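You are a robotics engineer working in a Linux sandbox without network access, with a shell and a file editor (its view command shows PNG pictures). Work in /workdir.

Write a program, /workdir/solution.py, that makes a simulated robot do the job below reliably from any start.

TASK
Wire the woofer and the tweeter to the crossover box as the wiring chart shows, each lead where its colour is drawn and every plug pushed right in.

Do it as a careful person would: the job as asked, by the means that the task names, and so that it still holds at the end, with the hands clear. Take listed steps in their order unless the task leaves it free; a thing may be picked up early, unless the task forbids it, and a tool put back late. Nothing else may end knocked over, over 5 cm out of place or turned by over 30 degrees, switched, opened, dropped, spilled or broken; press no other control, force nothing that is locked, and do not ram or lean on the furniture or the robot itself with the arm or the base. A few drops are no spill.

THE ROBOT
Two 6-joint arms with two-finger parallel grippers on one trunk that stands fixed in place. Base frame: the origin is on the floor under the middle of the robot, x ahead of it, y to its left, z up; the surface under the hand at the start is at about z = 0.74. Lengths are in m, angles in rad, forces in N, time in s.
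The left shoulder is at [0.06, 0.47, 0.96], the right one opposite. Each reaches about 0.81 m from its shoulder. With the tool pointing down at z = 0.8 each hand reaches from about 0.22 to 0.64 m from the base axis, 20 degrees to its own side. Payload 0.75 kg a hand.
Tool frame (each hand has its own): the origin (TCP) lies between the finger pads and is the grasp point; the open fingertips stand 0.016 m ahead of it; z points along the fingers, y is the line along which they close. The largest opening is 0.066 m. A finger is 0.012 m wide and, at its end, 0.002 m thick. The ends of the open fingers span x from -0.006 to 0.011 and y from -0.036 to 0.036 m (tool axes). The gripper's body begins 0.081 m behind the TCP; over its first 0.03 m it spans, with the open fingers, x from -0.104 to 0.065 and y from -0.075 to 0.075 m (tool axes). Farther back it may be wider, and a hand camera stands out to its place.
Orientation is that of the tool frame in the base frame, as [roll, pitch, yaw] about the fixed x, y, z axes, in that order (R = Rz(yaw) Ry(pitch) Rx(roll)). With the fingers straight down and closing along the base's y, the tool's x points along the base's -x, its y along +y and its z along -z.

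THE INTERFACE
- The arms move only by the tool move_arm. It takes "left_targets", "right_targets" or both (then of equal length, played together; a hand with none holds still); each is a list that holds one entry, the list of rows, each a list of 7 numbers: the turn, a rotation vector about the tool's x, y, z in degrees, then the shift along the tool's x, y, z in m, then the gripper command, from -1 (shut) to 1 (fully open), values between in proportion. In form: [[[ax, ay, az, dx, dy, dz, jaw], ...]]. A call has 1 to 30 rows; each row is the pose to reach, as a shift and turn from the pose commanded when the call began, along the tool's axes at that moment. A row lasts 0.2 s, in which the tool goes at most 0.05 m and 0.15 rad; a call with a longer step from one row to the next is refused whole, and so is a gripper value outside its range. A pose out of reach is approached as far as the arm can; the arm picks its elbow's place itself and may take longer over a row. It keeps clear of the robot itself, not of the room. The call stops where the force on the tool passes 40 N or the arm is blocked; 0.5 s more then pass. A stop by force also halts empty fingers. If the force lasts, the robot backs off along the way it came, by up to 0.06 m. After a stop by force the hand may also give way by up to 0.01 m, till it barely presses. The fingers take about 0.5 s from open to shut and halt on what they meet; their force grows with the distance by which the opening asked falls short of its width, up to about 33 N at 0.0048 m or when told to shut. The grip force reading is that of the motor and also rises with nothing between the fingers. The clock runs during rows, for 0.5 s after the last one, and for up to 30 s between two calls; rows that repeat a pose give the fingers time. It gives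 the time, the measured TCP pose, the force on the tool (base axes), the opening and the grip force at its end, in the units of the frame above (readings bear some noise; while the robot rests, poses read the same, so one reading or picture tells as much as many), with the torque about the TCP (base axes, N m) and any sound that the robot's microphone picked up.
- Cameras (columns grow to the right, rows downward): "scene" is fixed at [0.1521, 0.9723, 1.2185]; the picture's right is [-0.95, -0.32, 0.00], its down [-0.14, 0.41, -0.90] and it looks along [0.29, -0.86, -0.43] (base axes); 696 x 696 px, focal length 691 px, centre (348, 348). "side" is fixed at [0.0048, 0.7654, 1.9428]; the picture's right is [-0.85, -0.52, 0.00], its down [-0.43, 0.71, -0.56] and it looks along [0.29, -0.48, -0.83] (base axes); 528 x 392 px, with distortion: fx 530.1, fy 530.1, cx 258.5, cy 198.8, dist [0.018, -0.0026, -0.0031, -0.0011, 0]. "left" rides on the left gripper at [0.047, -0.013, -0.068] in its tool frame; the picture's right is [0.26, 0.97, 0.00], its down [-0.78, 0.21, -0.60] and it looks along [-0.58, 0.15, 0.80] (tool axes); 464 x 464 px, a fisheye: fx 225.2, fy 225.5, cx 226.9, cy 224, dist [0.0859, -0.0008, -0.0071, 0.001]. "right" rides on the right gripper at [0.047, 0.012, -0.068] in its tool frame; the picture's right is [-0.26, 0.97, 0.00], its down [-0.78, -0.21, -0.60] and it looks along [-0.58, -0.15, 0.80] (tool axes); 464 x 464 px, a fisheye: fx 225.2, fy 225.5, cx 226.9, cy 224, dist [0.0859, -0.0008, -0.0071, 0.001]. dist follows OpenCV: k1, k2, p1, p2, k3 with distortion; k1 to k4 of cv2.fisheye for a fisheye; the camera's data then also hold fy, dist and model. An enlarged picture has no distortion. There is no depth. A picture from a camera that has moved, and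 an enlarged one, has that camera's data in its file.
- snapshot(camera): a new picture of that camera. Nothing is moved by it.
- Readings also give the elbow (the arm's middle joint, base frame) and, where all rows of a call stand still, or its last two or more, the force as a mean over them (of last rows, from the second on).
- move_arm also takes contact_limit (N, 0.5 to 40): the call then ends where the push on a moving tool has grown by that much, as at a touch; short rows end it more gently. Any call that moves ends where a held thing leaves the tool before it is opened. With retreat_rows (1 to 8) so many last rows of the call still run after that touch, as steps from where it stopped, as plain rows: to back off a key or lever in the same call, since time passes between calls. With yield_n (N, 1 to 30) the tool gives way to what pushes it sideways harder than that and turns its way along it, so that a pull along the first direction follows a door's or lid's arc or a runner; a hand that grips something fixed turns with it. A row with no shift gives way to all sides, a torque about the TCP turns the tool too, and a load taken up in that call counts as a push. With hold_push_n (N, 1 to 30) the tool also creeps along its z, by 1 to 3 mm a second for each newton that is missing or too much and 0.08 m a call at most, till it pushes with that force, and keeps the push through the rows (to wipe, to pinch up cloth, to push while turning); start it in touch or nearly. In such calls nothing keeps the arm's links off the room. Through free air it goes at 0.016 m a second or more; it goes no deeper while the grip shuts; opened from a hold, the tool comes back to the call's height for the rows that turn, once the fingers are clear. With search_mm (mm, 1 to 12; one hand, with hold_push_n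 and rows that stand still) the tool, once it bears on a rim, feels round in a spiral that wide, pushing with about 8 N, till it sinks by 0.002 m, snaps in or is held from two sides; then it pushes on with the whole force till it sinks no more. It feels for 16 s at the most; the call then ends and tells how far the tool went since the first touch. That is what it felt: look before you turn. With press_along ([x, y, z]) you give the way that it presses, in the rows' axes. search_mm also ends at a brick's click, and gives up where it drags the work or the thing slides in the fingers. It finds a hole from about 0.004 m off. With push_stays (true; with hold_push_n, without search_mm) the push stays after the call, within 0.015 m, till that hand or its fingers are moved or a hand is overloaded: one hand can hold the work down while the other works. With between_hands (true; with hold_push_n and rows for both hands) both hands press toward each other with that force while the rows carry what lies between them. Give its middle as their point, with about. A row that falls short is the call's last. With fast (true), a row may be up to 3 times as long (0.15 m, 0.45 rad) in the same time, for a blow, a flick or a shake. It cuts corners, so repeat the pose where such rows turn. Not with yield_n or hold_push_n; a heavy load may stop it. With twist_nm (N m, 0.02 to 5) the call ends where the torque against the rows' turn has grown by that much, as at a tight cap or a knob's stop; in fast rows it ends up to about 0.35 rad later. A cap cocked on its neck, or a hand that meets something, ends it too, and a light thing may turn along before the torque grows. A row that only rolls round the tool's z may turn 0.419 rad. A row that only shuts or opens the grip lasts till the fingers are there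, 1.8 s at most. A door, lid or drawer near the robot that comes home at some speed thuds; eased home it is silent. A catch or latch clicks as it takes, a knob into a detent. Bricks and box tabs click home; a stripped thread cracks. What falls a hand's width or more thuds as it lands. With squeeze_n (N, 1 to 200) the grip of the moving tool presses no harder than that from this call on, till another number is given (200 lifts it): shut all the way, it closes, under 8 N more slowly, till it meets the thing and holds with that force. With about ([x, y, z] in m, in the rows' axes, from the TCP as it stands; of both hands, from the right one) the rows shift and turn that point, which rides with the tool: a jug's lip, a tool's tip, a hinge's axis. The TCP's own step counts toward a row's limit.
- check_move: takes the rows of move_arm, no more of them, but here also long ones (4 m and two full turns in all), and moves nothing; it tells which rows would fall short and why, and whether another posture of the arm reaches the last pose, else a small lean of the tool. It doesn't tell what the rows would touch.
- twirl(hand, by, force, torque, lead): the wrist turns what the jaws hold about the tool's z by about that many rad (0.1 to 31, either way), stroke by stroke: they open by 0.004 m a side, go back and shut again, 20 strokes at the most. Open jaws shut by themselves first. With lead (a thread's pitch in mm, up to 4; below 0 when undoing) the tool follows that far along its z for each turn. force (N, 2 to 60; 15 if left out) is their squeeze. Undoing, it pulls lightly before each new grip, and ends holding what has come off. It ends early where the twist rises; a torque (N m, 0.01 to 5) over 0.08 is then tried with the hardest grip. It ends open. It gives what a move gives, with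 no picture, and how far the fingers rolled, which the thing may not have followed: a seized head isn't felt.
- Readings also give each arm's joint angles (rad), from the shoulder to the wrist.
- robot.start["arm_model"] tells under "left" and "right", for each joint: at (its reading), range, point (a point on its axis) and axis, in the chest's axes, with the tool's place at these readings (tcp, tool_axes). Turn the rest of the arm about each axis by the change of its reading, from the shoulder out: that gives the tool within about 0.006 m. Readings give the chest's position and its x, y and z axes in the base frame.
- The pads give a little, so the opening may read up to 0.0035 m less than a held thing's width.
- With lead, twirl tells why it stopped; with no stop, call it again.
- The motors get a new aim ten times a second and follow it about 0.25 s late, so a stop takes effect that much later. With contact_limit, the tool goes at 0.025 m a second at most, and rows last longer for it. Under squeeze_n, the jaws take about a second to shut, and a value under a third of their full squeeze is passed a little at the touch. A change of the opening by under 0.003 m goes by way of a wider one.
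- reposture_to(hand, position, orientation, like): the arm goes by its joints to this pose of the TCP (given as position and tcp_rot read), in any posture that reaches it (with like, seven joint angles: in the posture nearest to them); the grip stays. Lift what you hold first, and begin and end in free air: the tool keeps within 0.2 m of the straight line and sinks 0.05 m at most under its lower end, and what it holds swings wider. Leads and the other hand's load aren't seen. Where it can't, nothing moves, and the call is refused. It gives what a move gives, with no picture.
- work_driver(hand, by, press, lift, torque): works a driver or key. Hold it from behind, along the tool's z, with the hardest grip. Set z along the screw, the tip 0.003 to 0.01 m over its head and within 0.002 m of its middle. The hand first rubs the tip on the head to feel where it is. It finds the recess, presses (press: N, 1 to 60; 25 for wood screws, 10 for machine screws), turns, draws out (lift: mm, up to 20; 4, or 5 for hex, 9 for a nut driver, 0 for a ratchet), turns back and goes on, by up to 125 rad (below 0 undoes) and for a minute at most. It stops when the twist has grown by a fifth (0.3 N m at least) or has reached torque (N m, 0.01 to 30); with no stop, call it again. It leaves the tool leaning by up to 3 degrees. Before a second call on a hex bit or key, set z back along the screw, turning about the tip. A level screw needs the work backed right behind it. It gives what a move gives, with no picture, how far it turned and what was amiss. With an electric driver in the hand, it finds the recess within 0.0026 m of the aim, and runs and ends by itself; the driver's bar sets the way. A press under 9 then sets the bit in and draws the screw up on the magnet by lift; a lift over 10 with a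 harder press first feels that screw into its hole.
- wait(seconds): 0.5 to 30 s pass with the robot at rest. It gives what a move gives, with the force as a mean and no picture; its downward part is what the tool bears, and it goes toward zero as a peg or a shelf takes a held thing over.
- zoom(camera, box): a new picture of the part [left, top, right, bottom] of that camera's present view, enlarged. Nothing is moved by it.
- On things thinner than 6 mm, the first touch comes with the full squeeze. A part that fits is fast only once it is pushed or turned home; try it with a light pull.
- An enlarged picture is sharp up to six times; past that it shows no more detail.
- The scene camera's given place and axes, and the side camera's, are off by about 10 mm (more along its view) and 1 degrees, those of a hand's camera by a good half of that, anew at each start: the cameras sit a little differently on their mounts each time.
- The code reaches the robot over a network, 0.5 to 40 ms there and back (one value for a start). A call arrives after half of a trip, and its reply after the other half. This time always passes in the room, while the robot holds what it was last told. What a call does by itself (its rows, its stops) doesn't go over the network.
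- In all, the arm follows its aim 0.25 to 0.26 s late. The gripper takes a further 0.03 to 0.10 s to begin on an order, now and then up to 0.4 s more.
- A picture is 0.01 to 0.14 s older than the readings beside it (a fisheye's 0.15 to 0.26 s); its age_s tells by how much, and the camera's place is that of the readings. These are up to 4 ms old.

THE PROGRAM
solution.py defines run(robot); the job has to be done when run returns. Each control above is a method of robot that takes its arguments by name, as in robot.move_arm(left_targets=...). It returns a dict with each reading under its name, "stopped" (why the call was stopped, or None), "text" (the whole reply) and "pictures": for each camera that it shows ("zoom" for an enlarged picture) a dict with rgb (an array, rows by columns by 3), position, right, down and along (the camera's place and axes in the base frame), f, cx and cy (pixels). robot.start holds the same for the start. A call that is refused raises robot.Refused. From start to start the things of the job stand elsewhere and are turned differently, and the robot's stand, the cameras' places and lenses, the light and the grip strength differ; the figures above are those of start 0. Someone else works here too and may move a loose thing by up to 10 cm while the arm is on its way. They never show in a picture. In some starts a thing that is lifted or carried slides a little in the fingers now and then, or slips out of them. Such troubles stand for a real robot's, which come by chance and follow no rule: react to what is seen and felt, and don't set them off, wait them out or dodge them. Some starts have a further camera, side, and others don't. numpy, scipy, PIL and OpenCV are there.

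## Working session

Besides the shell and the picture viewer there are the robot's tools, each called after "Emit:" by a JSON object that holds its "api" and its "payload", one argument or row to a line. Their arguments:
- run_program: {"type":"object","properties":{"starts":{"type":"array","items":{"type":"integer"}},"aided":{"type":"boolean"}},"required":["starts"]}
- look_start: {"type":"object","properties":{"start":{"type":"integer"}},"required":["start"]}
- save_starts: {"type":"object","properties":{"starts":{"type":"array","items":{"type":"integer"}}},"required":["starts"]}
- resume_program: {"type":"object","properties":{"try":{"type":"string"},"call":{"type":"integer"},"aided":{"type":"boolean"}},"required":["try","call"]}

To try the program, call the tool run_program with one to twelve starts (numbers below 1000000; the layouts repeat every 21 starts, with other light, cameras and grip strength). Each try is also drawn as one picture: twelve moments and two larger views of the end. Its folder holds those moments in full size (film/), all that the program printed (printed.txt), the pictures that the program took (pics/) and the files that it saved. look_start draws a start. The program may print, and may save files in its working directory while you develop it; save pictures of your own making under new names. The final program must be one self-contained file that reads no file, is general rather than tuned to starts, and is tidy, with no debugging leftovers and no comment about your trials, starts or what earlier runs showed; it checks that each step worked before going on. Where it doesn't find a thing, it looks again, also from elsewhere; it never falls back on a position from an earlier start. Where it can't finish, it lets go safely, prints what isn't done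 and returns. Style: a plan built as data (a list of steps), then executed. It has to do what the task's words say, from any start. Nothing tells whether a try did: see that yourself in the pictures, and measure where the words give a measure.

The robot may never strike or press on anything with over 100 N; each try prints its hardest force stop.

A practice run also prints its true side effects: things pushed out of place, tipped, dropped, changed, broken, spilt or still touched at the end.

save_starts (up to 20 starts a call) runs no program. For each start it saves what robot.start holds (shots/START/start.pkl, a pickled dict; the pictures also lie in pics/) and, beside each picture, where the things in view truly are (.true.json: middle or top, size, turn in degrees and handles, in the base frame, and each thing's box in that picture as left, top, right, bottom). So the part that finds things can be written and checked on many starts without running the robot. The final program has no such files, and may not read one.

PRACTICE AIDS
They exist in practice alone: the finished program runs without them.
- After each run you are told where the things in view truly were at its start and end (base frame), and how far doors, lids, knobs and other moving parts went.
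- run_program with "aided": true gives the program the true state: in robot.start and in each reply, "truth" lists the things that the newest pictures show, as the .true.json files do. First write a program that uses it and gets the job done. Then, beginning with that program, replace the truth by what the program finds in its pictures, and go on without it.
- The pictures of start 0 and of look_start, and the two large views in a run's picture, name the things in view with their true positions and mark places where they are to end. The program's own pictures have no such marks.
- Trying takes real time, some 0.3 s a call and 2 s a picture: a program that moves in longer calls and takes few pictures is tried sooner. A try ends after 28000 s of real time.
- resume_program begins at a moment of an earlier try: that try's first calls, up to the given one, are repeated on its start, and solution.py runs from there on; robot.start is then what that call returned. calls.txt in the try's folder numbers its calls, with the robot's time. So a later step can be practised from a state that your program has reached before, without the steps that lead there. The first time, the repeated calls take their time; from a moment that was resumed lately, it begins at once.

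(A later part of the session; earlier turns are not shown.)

```bash
cd /workdir; sed -n 1,420p solution.py
```

```text
"""Wires the woofer and the tweeter to the crossover box as the wiring chart shows.

The hand cameras find the sockets, the chart and the plugs. Each plug is then taken by its barrel, looked at
in the fingers, pushed into its socket till it snaps home, and looked at again once the hand has let go.
The plan is a list of steps; a step that does not work ends with the hand let go and is tried afresh.

Lengths are in m, angles in rad, forces in N; poses are 4x4 matrices in the base frame unless said otherwise.
"""

from collections import Counter, namedtuple
from copy import copy
from dataclasses import dataclass, replace
from functools import cache, partial

import cv2
import numpy as np
from scipy.optimize import least_squares
from scipy.spatial.transform import Rotation

MM = 0.001
DEG = np.pi / 180
TABLE = 0.74


class Trouble(Exception):
    """A step did not work; the text says what was seen or felt."""


# ---------------------------------------------------------------- poses


def pose(shift=(0, 0, 0), turn=(0, 0, 0)):
    """A 4x4 pose from a shift and a rotation vector."""
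    T = np.eye(4)
    T[:3, :3] = cv2.Rodrigues(np.array(turn, float))[0]
    T[:3, 3] = shift
    return T


def inv(T):
    return np.linalg.inv(T)


def apply(T, points):
    return np.asarray(points) @ T[:3, :3].T + T[:3, 3]


def turn_of(T):
    return Rotation.from_matrix(T[:3, :3]).as_rotvec()


def yaw_of(T):
    return np.arctan2(T[1, 0], T[0, 0])


def level(position, yaw):
    return pose(position, (0, 0, yaw))


def apart(first, second):
    return np.linalg.norm(first[:3, 3] - second[:3, 3])


def unit(v):
    return v / (np.linalg.norm(v, axis=-1, keepdims=True) + 1e-12)


def grid(*axes):
    return np.stack(np.meshgrid(*axes, indexing="ij"), -1).reshape(-1, len(axes))


def span(reach, step):
    n = int(round(reach / step))
    return np.arange(-n, n + 1) * step


# ---------------------------------------------------------------- pictures


class View:
    """One picture, its lens, and the camera's pose in the room."""

    def __init__(self, picture, place):
        rgb = picture["rgb"].astype(np.float32)
        lit = rgb[rgb[..., 1] >= np.percentile(rgb[..., 1], 55)] + 1
        self.rgb = rgb / np.median(lit / lit[:, 1:2], 0)
        self.place, self.maps = place, {}
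        self.focal = np.array([picture["f"], picture.get("fy", picture["f"])])
        self.centre = np.array([picture["cx"], picture["cy"]])
        self.fisheye = picture["dist"] if picture.get("model") == "fisheye" else None
        self.hidden = np.zeros(self.rgb.shape[:2], np.float32)
        if self.fisheye is not None:
            rows, columns = np.indices(self.hidden.shape)
            self.hidden[np.hypot(columns - self.centre[0], rows - self.centre[1]) > 1.19 * self.focal[0]] = 1

    def pixels(self, points):
        """Pixels of points given in the camera's frame."""
        if self.fisheye is None:
            return points[..., :2] / np.maximum(points[..., 2:], 1e-4) * self.focal + self.centre
        radius = np.hypot(points[..., 0], points[..., 1]) + 1e-12
        angle = np.arctan2(radius, points[..., 2])
        bent = angle * np.polyval([*self.fisheye[::-1], 1], np.minimum(angle, 1.3) ** 2)
        return points[..., :2] * (bent / radius)[..., None] * self.focal + self.centre

    def project(self, points):
        return self.pixels(apply(inv(self.place), points))

    def ray(self, pixel):
        """The unit direction, in the room, in which a pixel looks."""
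        flat = (np.asarray(pixel, float) - self.centre) / self.focal
        if self.fisheye is not None:
            bent = angle = np.linalg.norm(flat) + 1e-9
            for _ in range(8):
                angle = bent / np.polyval([*self.fisheye[::-1], 1], angle ** 2)
            flat = flat * np.tan(min(angle, 1.5)) / bent
        return self.place[:3, :3] @ unit(np.r_[flat, 1])

    def channel(self, weights):
        if weights not in self.maps:
            self.maps[weights] = cv2.GaussianBlur(self.rgb @ np.array(weights, np.float32), (0, 0), 0.9)
        return self.maps[weights]

    def tint(self, colour):
        if colour not in self.maps:
            self.maps[colour] = tint(self.rgb, colour)
        return self.maps[colour]


def sample(image, pixels):
    """Image values at an array of pixels; NaN outside the picture."""
    flat = (pixels - 0.5).astype(np.float32).reshape(-1, 2)
    rows = np.resize(flat, (len(flat) // 1024 + 1, 1024, 2))
    values = cv2.remap(image, rows, None, cv2.INTER_LINEAR, borderValue=(np.nan,) * 4)
    return values.reshape(-1, *image.shape[2:])[:len(flat)].reshape(pixels.shape[:-1] + image.shape[2:])


def hull_mask(view, solids, margin=0):
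    """The pixels covered by convex solids, each given by its corners in the room."""
    mask = np.zeros(view.rgb.shape[:2], np.uint8)
    for corners in solids:
        between = (corners[:, None] + corners[None]).reshape(-1, 3) / 2
        pixels = np.clip(view.project(between) - 0.5, -3000, 3000)
        cv2.fillConvexPoly(mask, cv2.convexHull(np.round(pixels).astype(np.int32)), 1)
    return cv2.dilate(mask, np.ones((2 * margin + 1,) * 2, np.uint8)).astype(np.float32)


def find_edges(image, pixels, normals, reach, contrast):
    """Along each normal, the place of the steepest rise within reach, and whether there is one."""
    steps = np.arange(-reach - 1, reach + 1.01, 0.5)
    profile = sample(image, pixels[:, None] + steps[None, :, None] * normals[:, None])
    rise = np.nan_to_num(profile[:, 2:] - profile[:, :-2])
    favour = 1 - 0.4 * (steps[2:-2] / reach) ** 2
    best = np.argmax(rise[:, 1:-1] * favour, axis=1) + 1
    before, peak, after = (rise[np.arange(len(rise)), best + k] for k in (-1, 0, 1))
    nudge = np.clip(0.5 * (before - after) / np.minimum(before - 2 * peak + after, -1e-6), -1, 1)
    found = (peak > contrast) & (peak >= 0.97 * np.maximum(before, after))
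    return pixels + (steps[best + 1] + 0.5 * nudge)[:, None] * normals, found


class Fit:
    """A model's pose, refined until its outline lies on the picture's edges.

    outline(T) yields (points, pixel normals, image) for the model at pose T; the image rises
    across the edge along the normals. The pose is start @ pose(x), with spread as the prior on x.
    """

    def __init__(self, view, outline, start, spread, reaches, first=None, contrast=3.0):
        spread = np.array(spread, float)
        x = np.zeros(6) if first is None else np.array(first, float)
        to_camera = inv(view.place) @ start
        for reach in reaches:
            T = start @ pose(x[:3], x[3:])
            parts = []
            for points, normals, image in outline(T):
                pixels = view.project(apply(T, points))
                seen = sample(view.hidden, pixels) < 0.5
                edges, found = find_edges(image, pixels, normals, reach, contrast)
                parts.append((points, normals, edges, seen, found & seen))
            points, normals, edges, seen, found = (np.concatenate(p) for p in zip(*parts))

            def misses(x):
                return np.sum((view.pixels(apply(to_camera @ pose(x[:3], x[3:]), points)) - edges) * normals, 1)

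            for _ in range(4):
                miss = misses(x)
                slope = np.stack([(misses(x + step) - miss) / 1e-6 for step in np.eye(6) * 1e-6], 1)
                weight = found / (1 + (miss / (0.3 * reach)) ** 2) ** 2 / max(0.3 * reach, 0.8) ** 2
                knowledge = slope.T @ (slope * weight[:, None]) + np.diag(spread ** -2)
                x = x - np.linalg.solve(knowledge, slope.T @ (weight * miss) + x / spread ** 2)
        self.pose = start @ pose(x[:3], x[3:])
        self.change = x
        self.good = found & (np.abs(misses(x)) < 0.45 * reaches[-1])
        self.share = self.good.sum() / max(seen.sum(), 1)
        self.covariance = np.linalg.inv(knowledge)


def best_fit(fits):
    return max(fits, key=lambda fit: fit.share)


def flat_normals(view, T, points, tangents, outward):
    """Pixel normals of model edges, pointing the way that outward does."""
    at = view.project(apply(T, points))
    along = view.project(apply(T, points + 1e-4 * tangents)) - at
    normals = unit(np.c_[along[:, 1], -along[:, 0]])
    away = view.project(apply(T, points + 1e-4 * outward)) - at
    return normals * np.sign(np.sum(normals * away, 1))[:, None]


# ---------------------------------------------------------------- the fingers

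# One finger in the tool frame, y counted outward from its pad: three straight edges of its
# outline with the side on which they are free, and two convex solids that cover it.
FINGER_EDGES = MM * np.array([[[8.64, 0, 16.04], [-1.1, 0, 16.04]],
                              [[-1.1, 0, 16.04], [-17.37, 4.38, -30.7]],
                              [[13.15, 11.24, -5.7], [8.64, 2.15, 16.04]]])
FINGER_FREE = np.array([[0, -1, 0], [0, -1, 0], [0, 1, 1]])
FINGER_SOLIDS = [MM * np.array([[8.64, 0, 16], [-1.1, 0, 16], [8.64, 2.2, 16], [-1.1, 2.2, 16], [-25.5, 6.6, -54],
                                [-25.5, 24, -54], [19.5, 4.8, -36], [19.5, 23, -36]]),
                 MM * np.array([[x, y, z] for x, z in ((19, -33), (26, -38), (29, -45), (29, -53), (24, -64), (14, -80),
                                                       (-22, -80), (-25, -52))
                                for y in (0.1 * (16 - z), 23.5)])]


def both_fingers(points, opening):
    right = points + [0, opening / 2, 0]
    return [right, right * [1, -1, 1]]


def finger_solids(tool, opening):
    return [apply(tool, s) for solid in FINGER_SOLIDS for s in both_fingers(solid, opening)]


def calibrate_mount(picture, nominal, opening):
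    """The camera's true pose in the tool frame, from where the fingers show; None if they don't."""
    view = View(picture, np.eye(4))
    image = view.channel((0.34, 0.33, 0.33))
    ends = np.concatenate(both_fingers(FINGER_EDGES, opening))
    share = np.linspace(0.12, 0.88, 14)[None, :, None]
    on_tool = (ends[:, :1] * (1 - share) + ends[:, 1:] * share).reshape(-1, 3)
    points = apply(inv(nominal), on_tool)
    tangents = np.repeat(unit(ends[:, 1] - ends[:, 0]), 14, 0) @ nominal[:3, :3]
    outward = np.repeat(np.r_[FINGER_FREE, FINGER_FREE * [1, -1, 1]], 14, 0) @ nominal[:3, :3]

    def outline(T):
        return [(points, flat_normals(view, T, points, tangents, outward), image)]

    shifts = grid(span(12 * MM, MM), span(12 * MM, MM), span(21 * MM, 1.5 * MM))
    pixels = view.pixels(points[None] + shifts[:, None])
    step = outline(np.eye(4))[0][1] * view.focal[0] / 110
    score = np.nansum(np.clip(sample(image, pixels + step) - sample(image, pixels - step), -50, 50), 1)
    fit = Fit(view, outline, np.eye(4), [6 * MM] * 3 + [0.5 * DEG] * 3, (6, 3, 2, 1.5),
              first=np.r_[shifts[np.argmax(score)], 0, 0, 0])
    return nominal @ inv(fit.pose) if fit.share > 0.7 else None


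# ---------------------------------------------------------------- a pair of sockets

# The pair's frame lies on the panel midway between its sockets: x into the box, y left, z up.
SOCKET_HEIGHT = 0.039
SOCKET_SIDE = 26 * MM
DISC = 11 * MM


def pair_marks():
    """Points and outward normals on the two discs and on the + and - printed under them."""
    points, outward = [], []
    for side in (1, -1):
        for angle in np.linspace(0, 2 * np.pi, 48, endpoint=False):
            outward.append(np.array([0, np.cos(angle), np.sin(angle)]))
            points.append([0, side * SOCKET_SIDE, 0] + DISC * outward[-1])
        middle = np.array([0, side * SOCKET_SIDE, -24 * MM])
        y, z = np.eye(3)[1:]
        for along, across in ((y, z), (z, y))[:2 if side > 0 else 1]:
            for s in (1, -1):
                for t in (-4.8, -3, 3, 4.8):
                    points.append(middle + MM * (t * along + 1.3 * s * across))
                    outward.append(s * across)
                for t in (-0.3, 0.3):
                    points.append(middle + MM * (6 * s * along + t * across))
                    outward.append(s * along)
    return np.array(points), np.array(outward)


MARKS, MARKS_OUT = pair_marks()
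ON_RED_DISC = np.arange(len(MARKS)) < 48


def pair_scores(view, poses, gap=1.3 * MM):
    """How well each pose lays the pair's marks on dark-to-light edges, from 0 to 1."""
    rgb, scores = cv2.GaussianBlur(view.rgb, (0, 0), 0.7) + 8, []
    for in_camera in np.array_split(inv(view.place) @ poses, len(poses) // 2000 + 1):
        inner, on_edge, outer = (view.pixels((MARKS + out * MARKS_OUT) @ in_camera[:, :3, :3].transpose(0, 2, 1)
                                             + in_camera[:, None, :3, 3]) for out in (-gap, 0, gap))
        inner, outer, seen = sample(rgb, inner), sample(rgb, outer), sample(view.hidden, on_edge) < 0.5
        edge = np.clip(np.log(outer[..., 1] / inner[..., 1]) / 0.45, -1, 1)
        red = np.log(inner[..., 0] / inner[..., 1] * outer[..., 1] / outer[..., 0]) > 0.35
        edge = np.where(red == ON_RED_DISC, edge, np.minimum(edge, 0))
        scores.append(np.nansum(edge * seen, 1) / np.maximum(seen.sum(1), 0.4 * len(MARKS)))
    return np.concatenate(scores)


def fit_pair(view, guess, spread, first=None):
    image = view.channel((0, 1, 0))
    tangents = np.cross(MARKS_OUT, [1, 0, 0])
    scale = view.focal[0] / np.linalg.norm(guess[:3, 3] - view.place[:3, 3])

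    def outline(T):
        return [(MARKS, flat_normals(view, T, MARKS, tangents, MARKS_OUT), image)]

    reaches = [max(r * MM * scale, 1.5) for r in (2.5, 1.5, 0.8, 0.4, 0.3)]
    return Fit(view, outline, guess, spread, reaches, first)


def find_pairs(view):
    """Every pair of sockets that the picture shows, as fits."""
    rgb = cv2.GaussianBlur(view.rgb, (0, 0), 0.7) + 8
    red = (rgb[..., 0] > 1.9 * rgb[..., 1]) & (rgb[..., 0] > 1.7 * rgb[..., 2]) & (view.hidden < 0.5)
    eye, fits = view.place[:3, 3], []
    for contour in cv2.findContours(red.astype(np.uint8), cv2.RETR_EXTERNAL, cv2.CHAIN_APPROX_NONE)[0]:
        if cv2.contourArea(contour) < 25:
            continue
        middle, sizes, _ = cv2.minAreaRect(contour)
        ray = view.ray(np.add(middle, 0.5))
        width = np.linalg.norm(view.ray(np.add(middle, [0.5 + max(sizes) / 2, 0.5])) - ray) * 2
        if min(sizes) < 0.3 * max(sizes) or ray[0] < 0.2:
            continue
        poses = []
        for distance in 2 * DISC / width * np.exp(span(0.3, 0.04)):
            spot = eye + distance * ray
            if abs(spot[2] - TABLE - SOCKET_HEIGHT) < 0.02 + 0.1 * distance:
                poses += [level(spot, yaw) @ pose(turn=(roll, 0, 0)) @ pose((0, -SOCKET_SIDE, 0))
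                          for yaw in span(30 * DEG, 7.5 * DEG) for roll in span(6 * DEG, 2 * DEG)]
        if not poses:
            continue
        scores = pair_scores(view, np.array(poses))
        if scores.max() > 0.4:
            fit = fit_pair(view, poses[np.argmax(scores)], [0.03] * 3 + [6 * DEG, 6 * DEG, 15 * DEG])
            if fit.good.sum() > 0.55 * len(MARKS):
                fits.append(fit)
    return fits


# ---------------------------------------------------------------- a plug

# The plug's frame lies in the middle of its barrel: x along the pin, z up.
PIN = 18 * MM
FRONT = 15 * MM
TIP = np.array([FRONT + PIN, 0, 0])
HALF_WIDTH = 6 * MM
GOLD = (-0.5, -0.5, 1)
# Channel weights in which each colour is darker than the table.
COLOURS = {"red": (-1, 0.5, 0.5), "black": (0.34, 0.33, 0.33), "yellow": GOLD, "blue": (0.8, 0.2, -1)}


def ring(x, radius, squareness=2.0):
    angle = np.linspace(0, 2 * np.pi, 24, endpoint=False)
    c, s = np.cos(angle), np.sin(angle)
    r = radius / (np.abs(c) ** squareness + np.abs(s) ** squareness) ** (1 / squareness)
    return MM * np.c_[np.full(24, x), r * c, r * s]


PLUG_SOLIDS = [np.r_[ring(15, 5.3, 4), ring(14.3, 6, 4), ring(-14.3, 6, 4), ring(-15, 5.3, 4)],
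               np.r_[ring(-15, 3.8), ring(-25, 2.7)],
               np.r_[ring(15, 1.7), ring(31.5, 1.7), ring(33, 1.0)]]
CABLE_END = np.r_[ring(-21, 2.2), ring(-27, 3.5)]


def plug_outline(view, colour, pin=True, roll=15 * DEG):
    """The outline function of a plug: the rim of the union of its sleeve, pin and barrel, which is rolled that far."""
    images = [view.channel(COLOURS[colour])] * 2 + [view.channel(GOLD)] * pin
    solids = [apply(pose(turn=(roll, 0, 0)), solid) for solid in [*PLUG_SOLIDS, CABLE_END]]

    def outline(T):
        corners = [view.project(apply(T, solid)).astype(np.float32) for solid in solids]
        rims = [cv2.convexHull(c, returnPoints=False)[:, 0] for c in corners]
        parts = []
        for k, (solid, image) in enumerate(zip(solids, images)):
            loop = np.r_[rims[k], rims[k][0]]
            way = np.r_[0, np.cumsum(np.linalg.norm(np.diff(corners[k][loop], axis=0), axis=1))]
            marks = np.linspace(0, way[-1], (90, 36, 44)[k], endpoint=False) + 1e-3
            side = np.searchsorted(way, marks) - 1
            share = ((marks - way[side]) / np.diff(way)[side])[:, None]
            points = solid[loop[side]] * (1 - share) + solid[loop[side + 1]] * share
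            along = corners[k][loop[side + 1]] - corners[k][loop[side]]
            normals = unit(np.c_[along[:, 1], -along[:, 0]])
            pixels = view.project(apply(T, points))
            free = np.array([all(cv2.pointPolygonTest(corners[j][rims[j]], tuple(p), True) < -1.5
                                 for j in range(len(corners)) if j != k) for p in pixels])
            parts.append((points[free], normals[free], image))
        return parts

    return outline


def fit_plug(view, colour, guess, spread, first=None, pin=True):
    """The best fit of a plug, whose squarish barrel may be rolled any way."""
    scale = view.focal[0] / np.linalg.norm(guess[:3, 3] - view.place[:3, 3])
    reaches, fits = [max(r * MM * scale, 1.5) for r in (2, 1.3, 0.8, 0.6, 0.5)], []
    for roll in np.array([0, 15, -15, 30, -30, 45]) * DEG:
        fits.append(Fit(view, plug_outline(view, colour, pin, roll), guess, spread, reaches, first, contrast=1.5))
        if fits[-1].share > 0.88:
            break
    return best_fit(fits)


def track_plug(view, colour, guess, shifts, turns, spread, pin=True):
    """A fit of a plug that lies near the guess, begun at the best of so many shifts and turns in its own frame."""
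    scale = view.focal[0] / np.linalg.norm(guess[:3, 3] - view.place[:3, 3])
    outline, best = plug_outline(view, colour, pin), (-np.inf, None)
    for turn in turns:
        T, score = guess @ pose(turn=turn), 0
        for points, normals, image in outline(T):
            pixels = view.project(apply(T, points)[None] + (shifts @ guess[:3, :3].T)[:, None])
            step = normals * max(0.7 * MM * scale, 1.0)
            rise = np.nan_to_num(sample(image, pixels + step) - sample(image, pixels - step))
            score += np.sum(np.tanh(rise / 15) * (sample(view.hidden, pixels) < 0.5), 1)
        if score.max() > best[0]:
            best = score.max(), np.r_[shifts[np.argmax(score)], turn]
    return fit_plug(view, colour, guess, spread, best[1], pin)
```

```bash
cd /workdir; sed -n 420,900p solution.py
```

```text
    return fit_plug(view, colour, guess, spread, best[1], pin)


def tint(rgb, colour):
    """How much each pixel looks like a colour, from 0 to 1. For black only differences count: 1 is much darker."""
    r, g, b = np.moveaxis(np.nan_to_num(rgb, nan=200) + 8, -1, 0)
    if colour == "black":
        top = np.maximum(np.maximum(r, g), b)
        coloured = np.clip(4 - 6 * np.minimum(np.minimum(r, g), b) / top, 0, 1)
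        return ((1 - coloured) * np.log(260 / top) / 0.5).astype(np.float32)
    if colour == "red":
        value = np.minimum(0.74 - np.maximum(g, b) / r, b / g - 0.65)
    elif colour == "yellow":
        value = np.minimum(0.8 - b / g, g / r - 0.66)
    else:
        value = 0.78 - r / b
    return np.clip(0.5 + 5 * value, 0, 1).astype(np.float32)


def other_leads(view, colour):
    """The pixels of a close view that show a lead of another colour, or a shadow as dark as the black one."""
    leads = np.any([view.tint(other) > (1.8 if other == "black" else 0.7) for other in COLOURS if other != colour], 0)
    thick = cv2.getStructuringElement(cv2.MORPH_ELLIPSE, (13, 13))
    return cv2.morphologyEx((leads & (view.hidden < 0.5)).astype(np.float32), cv2.MORPH_OPEN, thick)


def covered_share(view, colour, plug):
    """Along how much of a plug's barrel another lead lies on it."""
    top = apply(plug, grid(span(12 * MM, MM), span(4 * MM, MM), [HALF_WIDTH])).reshape(25, -1, 3)
    return np.mean(np.any(sample(other_leads(view, colour), view.project(top)) > 0.5, 1))


def best_plug_pose(view, colour, poses, shifts):
    """The score, up to about 1, and the pose at which a plug's outline best parts its colour from the rest."""
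    scale = view.focal[0] / np.linalg.norm(poses[0][:3, 3] - view.place[:3, 3])
    body, gold = view.tint(colour), view.tint("yellow")
    outline, best = plug_outline(view, colour), (-1, None)
    fan = np.c_[grid(np.arange(0, 12, 3), span(6, 1.5)), np.zeros(36)].reshape(4, 9, 3) * MM
    for T in poses:
        score = 0
        for (points, normals, _), image, gap in zip(outline(T), (body, body, gold), (2.0, 1.8, 1.5)):
            pixels = view.project(apply(T, points)[None] + shifts[:, None])
            step = normals * max(gap * MM * scale, 1.0)
            drop = np.clip(np.nan_to_num(sample(image, pixels - step) - sample(image, pixels + step)), -1, 1)
            score += np.sum(drop * (sample(view.hidden, pixels) < 0.5), 1) / 130
        T = pose(shifts[np.argmax(score)]) @ T
        behind, ahead = (np.nan_to_num(sample(body, view.project(apply(T, fan + [x, 0, 0])))).max(1).mean()
                         for x in (-41 * MM, 41 * MM))
        score = score.max() + 0.15 * np.clip(behind - ahead, -1, 1)
        if score > best[0]:
            best = score, T
    return best


def find_bars(image, step):
    """The (index, direction) of the barrel-sized bars that stand out in a map of the table."""
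    for operation, size in ((cv2.MORPH_OPEN, 3), (cv2.MORPH_CLOSE, 5), (cv2.MORPH_OPEN, 7)):
        image = cv2.morphologyEx(image, operation, cv2.getStructuringElement(cv2.MORPH_ELLIPSE, (size, size)))
    axis = span(21 * MM, step)
    cells = grid(axis, axis)
    yaws, responses = np.arange(0, 180, 15) * DEG, []
    for yaw in yaws:
        along, across = (cells @ level((0, 0, 0), yaw)[:2, :2]).T
        bars = [(np.abs(along) < 14 * MM) & (np.abs(across - side) < half)
                for side, half in ((0, 5 * MM), (14 * MM, 2.5 * MM), (-14 * MM, 2.5 * MM))]
        core, left, right = (cv2.filter2D(image, -1, (bar / bar.sum()).reshape(len(axis), -1)) for bar in bars)
        responses.append(core - np.maximum(left, right))
    best = np.max(responses, 0)
    best, bars = best * (best >= cv2.dilate(best, np.ones((9, 9), np.uint8))), []
    while best.max() > 0.3 and len(bars) < 8:
        row, column = np.unravel_index(np.argmax(best), best.shape)
        bars.append(((row, column), yaws[np.argmax([r[row, column] for r in responses])]))
        cv2.circle(best, (int(column), int(row)), int(16 * MM / step), 0, -1)
    return bars


def find_plugs(view, colours, on_bench):
    """The plugs that lie where on_bench(points) allows, as (colour, score, fit)."""
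    step, height, eye = 1.5 * MM, TABLE + HALF_WIDTH, view.place[:3, 3]
    reach = span(1.5 * (eye[2] - height), step)
    spots = np.c_[grid(reach, reach) + eye[:2], np.full(len(reach) ** 2, height)].reshape(len(reach), -1, 3)
    pixels = view.project(spots)
    usable = (sample(view.hidden, pixels) < 0.5) & on_bench(spots.reshape(-1, 3)).reshape(len(reach), -1)
    if not usable.any():
        return []
    crop = np.ix_(*(np.flatnonzero(usable.any(axis)) for axis in (1, 0)))
    spots, from_above, found = spots[crop], sample(view.rgb, pixels[crop]), []
    slides = grid(span(24 * MM, 2 * MM), span(7.5 * MM, 1.5 * MM), [0])
    for colour in colours:
        for cell, direction in find_bars(tint(from_above, colour) * usable[crop], step):
            yaws = direction + np.r_[span(22.5, 7.5), 180 + span(22.5, 7.5)] * DEG
            shifts = apply(level((0, 0, 0), direction), slides)
            score, guess = best_plug_pose(view, colour, [level(spots[cell], yaw) for yaw in yaws], shifts)
            if score > 0.45:
                spread = [5 * MM, 5 * MM, 1.5 * MM, 3 * DEG, 2 * DEG, 10 * DEG]
                fit = fit_plug(view, colour, guess, spread)
                found.append((colour, 0.6 * score + 0.4 * fit.share, fit))
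    return found


# ---------------------------------------------------------------- the chart


def read_chart(view, crossover):
    """The colour drawn at each socket from left to right, or None.

    A level line across the chart just under its sockets meets eight strokes, two of each colour.
    """
    across, up = span(0.24, MM)[::-1], np.arange(0.03, 0.35, MM)
    spots = apply(crossover, np.insert(grid(up, across)[:, ::-1], 0, 0.25, axis=1))
    pixels = view.project(spots).reshape(len(up), len(across), 2)
    rgb, clear = sample(view.rgb, pixels), sample(view.hidden, pixels) < 0.5
    tints = {colour: tint(rgb, colour) for colour in COLOURS}
    tints["black"] = 0.85 * cv2.morphologyEx(tints["black"], cv2.MORPH_TOPHAT, np.ones((15, 15), np.uint8))
    strokes = {colour: (image > 0.5) & clear for colour, image in tints.items()}
    chromatic = np.any([mask for colour, mask in strokes.items() if colour != "black"], 0)
    strokes["black"] &= cv2.dilate(chromatic.astype(np.uint8), np.ones((5, 7), np.uint8)) == 0
    votes = Counter()
    for row in range(len(up)):
        met = []
        for colour, mask in strokes.items():
            ends = np.flatnonzero(np.diff(np.r_[0, mask[row], 0])).reshape(-1, 2)
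            met += [(first, colour) for first, last in ends if 2 <= last - first <= 12]
        order = tuple(colour for _, colour in sorted(met))
        if sorted(order) == sorted(2 * list(COLOURS)):
            votes[order] += 1
    ranked = votes.most_common(2) + [(None, 0)] * 2
    return ranked[0][0] if ranked[0][1] >= max(4, 3 * ranked[1][1]) else None


# ---------------------------------------------------------------- an arm

JOINTS = [0, 1, 3, 4, 5, 6]
FRICTION = np.array([2.5, 16, 6.5, 2, 3, 2]) * 1e-3
FRICTION_TORQUES = np.array([0.5, 1.8, 2.1, 0.25, 1.4, 0.1])
STIFFNESS = np.array([170, 265, 300, 70, 150, 30])
FULL_OPENING = 66 * MM
WRIST = 0.2
HAND_DOWN = np.diag([-1.0, 1, -1, 1])


def hand_pose(position, yaw=0.0, pitch=0.0, lean=0.0):
    """The fingers down, then pitched ahead, leant about the heading, and turned to it."""
    return level(position, yaw) @ pose(turn=(lean, 0, 0)) @ pose(turn=(0, -pitch, 0)) @ HAND_DOWN


def shifted(T, by):
    return pose(by) @ T


def drawn_up(tool, height):
    """The tool, drawn back along its fingers till it is that much higher."""
    return tool @ pose((0, 0, height / tool[2, 2]))


def jaw_for(opening):
    return float(min(1, 2 * opening / FULL_OPENING - 1))


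def between(start, goal, pace, turn_pace):
    """Even steps from start (left out) to goal."""
    shift, turn = goal[:3, 3] - start[:3, 3], turn_of(inv(start) @ goal)
    count = max(1, int(np.ceil(max(np.linalg.norm(shift) / pace, np.linalg.norm(turn) / turn_pace))))
    return [shifted(start @ pose(turn=turn * k / count), shift * k / count) for k in range(1, count + 1)]


class Arm:
    """An arm with its camera. Poses are the tool's true ones, as far as the joints' offsets are known."""

    def __init__(self, robot, side):
        self.robot, self.side = robot, side
        self.outward = 1 if side == "left" else -1
        model, chest = robot.start["arm_model"][side], np.array(robot.start["chest position"])
        self.zero = np.array(model["at"])[JOINTS]
        self.limits = np.array(model["range"])[JOINTS]
        self.points = np.array(model["point"])[JOINTS] + chest
        self.axes = unit(np.array(model["axis"])[JOINTS])
        self.tool_zero = pose(model["tcp"] + chest, Rotation.from_matrix(np.transpose(model["tool_axes"])).as_rotvec())
        turn = Rotation.from_euler("xyz", [-36.6, 0, 90 - 14.8 * self.outward], degrees=True)
        self.mount = pose(MM * np.array([47.4, -12.5 * self.outward, -67.5]), turn.as_rotvec())
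        self.lens = View(robot.start["pictures"][side], np.eye(4))
        self.offsets = np.zeros(6)
        self.sag = np.zeros(6)
        self.friction = FRICTION.copy()
        self.heading = np.zeros(6)
        self.jaw = 1.0
        self.take(robot.start)
        self.command = self.read_pose

    def forward(self, angles):
        """The tool's pose at these joint angles, and its Jacobian."""
        T, axes, points = np.eye(4), [], []
        for axis, point, angle in zip(self.axes, self.points, angles - self.zero):
            axes.append(T[:3, :3] @ axis)
            points.append(apply(T, point))
            link = pose(turn=axis * angle)
            link[:3, 3] = point - link[:3, :3] @ point
            T = T @ link
        T = T @ self.tool_zero
        return T, np.r_[np.cross(axes, T[:3, 3] - points).T, np.transpose(axes)]

    def inverse(self, goal, angles):
        """The joint angles for a pose, sought from the given ones."""
        for _ in range(30):
            T, slope = self.forward(angles)
            miss = np.r_[goal[:3, 3] - T[:3, 3], turn_of(goal @ inv(T))]
            if np.abs(miss).max() < 1e-5:
                break
            step = np.linalg.solve(slope.T @ slope + 1e-5 * np.eye(6), slope.T @ miss)
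            angles = angles + step / max(1, np.abs(step).max() / 0.4)
        return angles

    def take(self, reply):
        self.reply = reply
        turn = Rotation.from_euler("xyz", reply[self.side + "_tcp_rot"])
        self.read_pose = pose(reply[self.side + "_position"], turn.as_rotvec())
        self.read = self.inverse(self.read_pose, np.array(reply[self.side + "_joint angles"])[JOINTS])
        self.opening = reply[self.side + "_grip_width"]

    @property
    def tool(self):
        return self.forward(self.read + self.offsets)[0]

    @property
    def force(self):
        return np.array(self.reply.get(self.side + "_mean force", self.reply[self.side + "_wrist_force"]))

    @property
    def tug(self):
        """How hard something pulls at the tool, beyond what the joints' friction can show."""
        slope = self.forward(self.read)[1].T / FRICTION_TORQUES[:, None]
        shares = slope @ np.r_[self.force, self.reply[self.side + "_torque"]]
        return np.linalg.norm(np.linalg.pinv(slope[:, :3]) @ (shares - np.clip(shares, -1, 1)))

    def send(self, commands, rest=0):
        """Plays commanded poses, then rests for so many rows."""
        path = [self.command]
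        for command in commands:
            path += between(path[-1], command, 0.045, 0.135)
        path = path[1:] + path[-1:] * rest
        for first in range(0, len(path), 30):
            steps = [inv(self.command) @ T for T in path[first:first + 30]]
            rows = [[*(turn_of(T) / DEG).tolist(), *T[:3, 3].tolist(), self.jaw] for T in steps]
            self.take(self.robot.move_arm(**{self.side + "_targets": [rows]}))
            self.command = self.command @ steps[-1]
            if self.reply["stopped"]:
                self.command, self.heading = self.read_pose, np.zeros(6)
                raise Trouble(f"the {self.side} arm {self.reply['stopped']}")
            if "out of reach" in self.reply["text"]:
                self.command = self.forward(self.read + self.sag + self.heading * self.friction)[0]
                raise Trouble(f"the {self.side} arm fell short")

    def orders(self, goals, pace):
        """The commands that lead through the goals, each joint led by as much as friction holds it back."""
        angles, at, commands = self.read + self.offsets, self.tool, []
        for goal in goals:
            for T in between(at, goal, pace, max(3 * pace, 0.03)):
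                before, angles = angles, self.inverse(T, angles)
                self.heading = np.where(np.abs(angles - before) > 4e-4, np.sign(angles - before), self.heading)
                led = angles - self.offsets + self.sag + self.heading * self.friction
                commands.append(self.forward(np.clip(led, *(self.limits + (0.03, -0.03)).T))[0])
            at = goal
        return commands

    def go(self, *goals, opening=None, pace=0.03, rest=2, gain=1.0, free=True):
        """Moves along straight lines through the goals, and learns that share of how far the joints lag."""
        if opening is not None:
            self.jaw = jaw_for(opening)
        heading, read = self.heading, self.read
        self.send(self.orders(goals, pace), rest)
        if free and abs(self.force[2]) > 13:
            what = "bears on something" if self.force[2] > 0 else "is held down"
            self.relax(self.sag)
            raise Trouble(f"the {self.side} hand {what}")
        lag = self.inverse(self.command, self.read) - self.read
        short = (lag - self.sag) * self.heading - self.friction
        if np.abs(self.read - read).max() < 0.03:
            learnt = self.friction + (heading * self.heading < 0) * short * [0.1, 0.4, 0.2, 0.1, 0.1, 0.1]
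            self.friction = np.clip(learnt, FRICTION / 2, FRICTION * 1.6)
        self.sag = self.sag + gain * (lag - self.heading * self.friction - self.sag)

    def give_way(self, load):
        """Eases the joints' lead by as much as takes this load off the tool."""
        self.sag = self.sag + self.forward(self.read)[1][:3].T @ load / STIFFNESS

    def relax(self, sag):
        """Stops pressing: the arm stays where it is, with the sag that it had in free air."""
        self.sag, self.heading = sag, np.zeros(6)
        self.send([self.forward(self.read + sag)[0]], 1)

    def posture(self, goal):
        """The joint angles for a pose, with the elbow up and the wrist bent down."""
        way = apply(goal, (0, 0, -WRIST)) - self.points[1]
        waist = -self.outward * np.arctan2(way[1], way[0])
        roll = waist + self.outward * np.arctan2(-goal[0, 1], goal[1, 1])
        angles = self.inverse(goal, np.array([waist, 0.3, 1.5, 0, 1.1, roll]))
        return (angles + np.pi) % (2 * np.pi) - np.pi

    def strain(self, goal):
        """0 for a pose that the arm takes with ease, over 1 for one that it should not try."""
        stretch = (np.linalg.norm(apply(goal, (0, 0, -WRIST)) - self.points[1]) - 0.55) / 0.045
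        if stretch > 1.3:
            return (2 * stretch) ** 2
        angles = self.posture(goal) - self.offsets
        room = np.minimum(angles - self.limits[:, 0], self.limits[:, 1] - angles).min()
        return max(0, stretch, (0.5 - angles[4]) / 0.35, (0.3 - room) / 0.25, (0.13 - room) / 0.05) ** 2

    def route(self, goal, height):
        """The poses that lead up to that height and across to above the goal, turning the way that the joints can."""
        start = self.tool
        first, last = (shifted(T, (0, 0, max(0, height - T[2, 3]))) for T in (start, goal))
        goals = [first]
        if np.linalg.norm(turn_of(inv(start) @ goal)) > 0.6:
            for share in (0.25, 0.5, 0.75):
                goals.append(self.forward((self.read + self.offsets) * (1 - share) + self.posture(last) * share)[0])
                goals[-1][:3, 3] = first[:3, 3] * (1 - share) + last[:3, 3] * share
        return goals + [last]

    def travel(self, goal, height, opening=None, rest=2):
        """Goes up to that height, across, and down to the goal."""
        goals = self.route(goal, height)
        if apart(self.tool, goals[-1]) > 0.1 and goal[2, 3] < height - 0.02:
            self.go(*goals, opening=opening, rest=1)
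            goals = []
        self.go(*goals, goal, opening=opening, rest=rest)

    def grip(self, opening):
        self.jaw = jaw_for(opening)
        self.send([self.command], 2)

    def look(self, at=None, size=0.0):
        """A new view from the hand's camera, enlarged to size about a point if one is given."""
        place = self.tool @ self.mount
        if at is None:
            picture = self.robot.snapshot(camera=self.side)["pictures"][self.side]
        else:
            half = np.clip(self.lens.focal[0] * size / 2 / np.linalg.norm(at - place[:3, 3]), 40, 150)
            middle = np.clip(self.lens.pixels(apply(inv(place), at)), half, len(self.lens.rgb) - half)
            box = np.r_[middle - half, middle + half].round().astype(int).tolist()
            picture = self.robot.zoom(camera=self.side, box=box)["pictures"]["zoom"]
        view = View(picture, place)
        view.hidden += hull_mask(view, finger_solids(self.tool, self.opening), 1)
        return view


# ---------------------------------------------------------------- the boxes


def upright(T):
    """The pose of a pair of sockets, set level and at its known height."""
    return level([*T[:2, 3], TABLE + SOCKET_HEIGHT], yaw_of(T))


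class Sighting:
    """A pair of sockets as one arm saw it."""

    def __init__(self, arm, fit):
        self.arm, self.read, self.from_tool = arm, arm.read, inv(arm.tool) @ fit.pose
        self.distance = np.linalg.norm(self.from_tool[:3, 3])
        floor = np.diag(np.r_[[0.5 * MM] * 3, [0.15 * DEG] * 3] ** 2)
        self.weight = np.linalg.cholesky(np.linalg.inv(fit.covariance + floor)).T

    @property
    def pose(self):
        return self.arm.forward(self.read + self.arm.offsets)[0] @ self.from_tool


def group_sightings(sightings):
    """The sightings in groups of one pair each, from left to right. The nearest ones found the groups."""
    groups = []
    for sighting in sorted(sightings, key=lambda s: s.distance):
        gaps = [abs(group[0].pose[1, 3] - sighting.pose[1, 3]) for group in groups]
        if min(gaps, default=1) < 0.06:
            groups[np.argmin(gaps)].append(sighting)
        elif min(gaps, default=1) > 0.08 and sighting.distance < 0.33 and len(groups) < 4:
            groups.append([sighting])
    return sorted(groups, key=lambda group: -group[0].pose[1, 3])


def calibrate(arms, sightings):
    """Sets the joints' offsets so that all sightings agree; gives the pairs from left to right."""
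    groups = group_sightings(sightings)
    weights = np.array([s.weight for group in groups for s in group])

    def unpack(x):
        for arm, offsets in zip(arms, x[:12].reshape(2, 6)):
            arm.offsets = offsets
        return [level([px, py, TABLE + SOCKET_HEIGHT], yaw) for px, py, yaw in x[12:].reshape(-1, 3)]

    def misses(x):
        gaps = np.array([inv(pair) @ s.pose for pair, group in zip(unpack(x), groups) for s in group])
        gaps = np.c_[gaps[:, :3, 3], Rotation.from_matrix(gaps[:, :3, :3]).as_rotvec()]
        return np.r_[np.einsum("nij,nj->ni", weights, gaps).ravel(), x[:12] / 0.03]

    first = [arm.offsets for arm in arms] + [[*g[0].pose[:2, 3], yaw_of(g[0].pose)] for g in groups]
    return unpack(least_squares(misses, np.concatenate(first), x_scale=0.01, loss="soft_l1", f_scale=2, ftol=1e-3).x)


# ---------------------------------------------------------------- holds and leads

CABLE_LENGTH = 0.33
BEND = 0.057
TAIL = 25 * MM
AJAR = 25 * MM
SEATED = pose((-FRONT, 0, 0))
HAND_BODY = MM * np.array([[x, side * y, -81] for x, y in ((-104, 25), (-20, 75), (20, 75), (65, 25))
                           for side in (1, -1)])


@dataclass
class Hold:
    """How the plug for a socket is taken and held."""
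    cost: float
    arm: Arm
    index: int
    taken: np.ndarray  # its pose in the tool frame as meant; plug is that as last seen
    lean: float = 0.0  # its roll in the socket
    skew: float = 0.0  # how far the shutting fingers turn it on the table
    opening: float = AJAR

    def __post_init__(self):
        self.plug = self.taken

    def tool_at(self, plug):
        return plug @ pose(turn=(0, 0, self.skew)) @ inv(self.taken)


def easiest(holds):
    return min(holds, key=lambda hold: hold.cost)


def plug_in_hand(pitch, back=2 * MM):
    """A plug's pose in the frame of a tool that takes it from the table at this pitch, so far behind its middle."""
    pad = np.array([3.4 * MM, 0, 16 * MM - (5.6 * MM - 5.2 * MM * np.sin(pitch)) / np.cos(pitch)])
    return pose(pad) @ inv(hand_pose((-back, 0, 0), pitch=pitch))


def squared_up(plug):
    """A plug's pose in the tool frame once the shut fingers have set it straight."""
    return pose(plug[:3, 3] * [1, 0, 1]) @ inv(hand_pose((0, 0, 0), pitch=np.arctan2(plug[2, 0], -plug[0, 0])))


def lying(T):
    """The pose of a plug, set flat on the table."""
    return level([*T[:2, 3], TABLE + HALF_WIDTH], yaw_of(T))


def hand_points(tool, opening):
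    """Points all over the fingers and the body of a hand."""
    fingers = finger_solids(tool, opening)
    between_corners = [(share * solid[:, None] + (1 - share) * solid[None]).reshape(-1, 3)
                       for solid in fingers[:2] for share in (0.15, 0.3, 0.45)]
    return np.concatenate([*between_corners, *fingers[2:], apply(tool, HAND_BODY)])


def room_by_plugs(points, plugs):
    """The least distance from these points to the barrels of these plugs."""
    gaps = [1.0]
    for plug in plugs:
        x, y, z = apply(inv(plug), points).T
        gaps.append(np.linalg.norm([x - np.clip(x, -0.016, 0.011), y, z], axis=0).min() - HALF_WIDTH)
    return min(gaps)


def even_curve(first, second, bulge):
    """A lead's line from the middle of one plug to that of the other, where both keep their directions."""
    t = np.linspace(0, 1, 60)[:, None]
    knots = [apply(T, (-back, 0, 0)) for T, back in ((first, TAIL), (first, bulge), (second, bulge), (second, TAIL))]
    cable = np.c_[(1 - t) ** 3, 3 * t * (1 - t) ** 2, 3 * t ** 2 * (1 - t), t ** 3] @ knots
    return np.r_[np.linspace(first[:3, 3], cable[0], 6), cable, np.linspace(cable[-1], second[:3, 3], 6)]


def swung_curve(plugged, loose, bulge):
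    """The same where one plug is in its socket: the lead bends once behind that one, and swings the other into line."""
    end = apply(inv(plugged), loose[:3, 3])
    ends = np.array([-TAIL, complex(end[0], abs(end[1]))])
    middle = complex(-bulge, 0.24 * abs(end[1]))
    touches = np.angle(ends - middle) + np.arccos(np.minimum(1, BEND / np.abs(ends - middle))) * (-1, 1)
    bend = middle + BEND * np.exp(1j * np.linspace(touches[0], touches[1] - 2 * np.pi, 40))
    line = np.r_[np.linspace(0, ends[0], 6), np.linspace(ends[0], bend[0], 25), bend,
                 np.linspace(bend[-1], ends[1], 40)]
```

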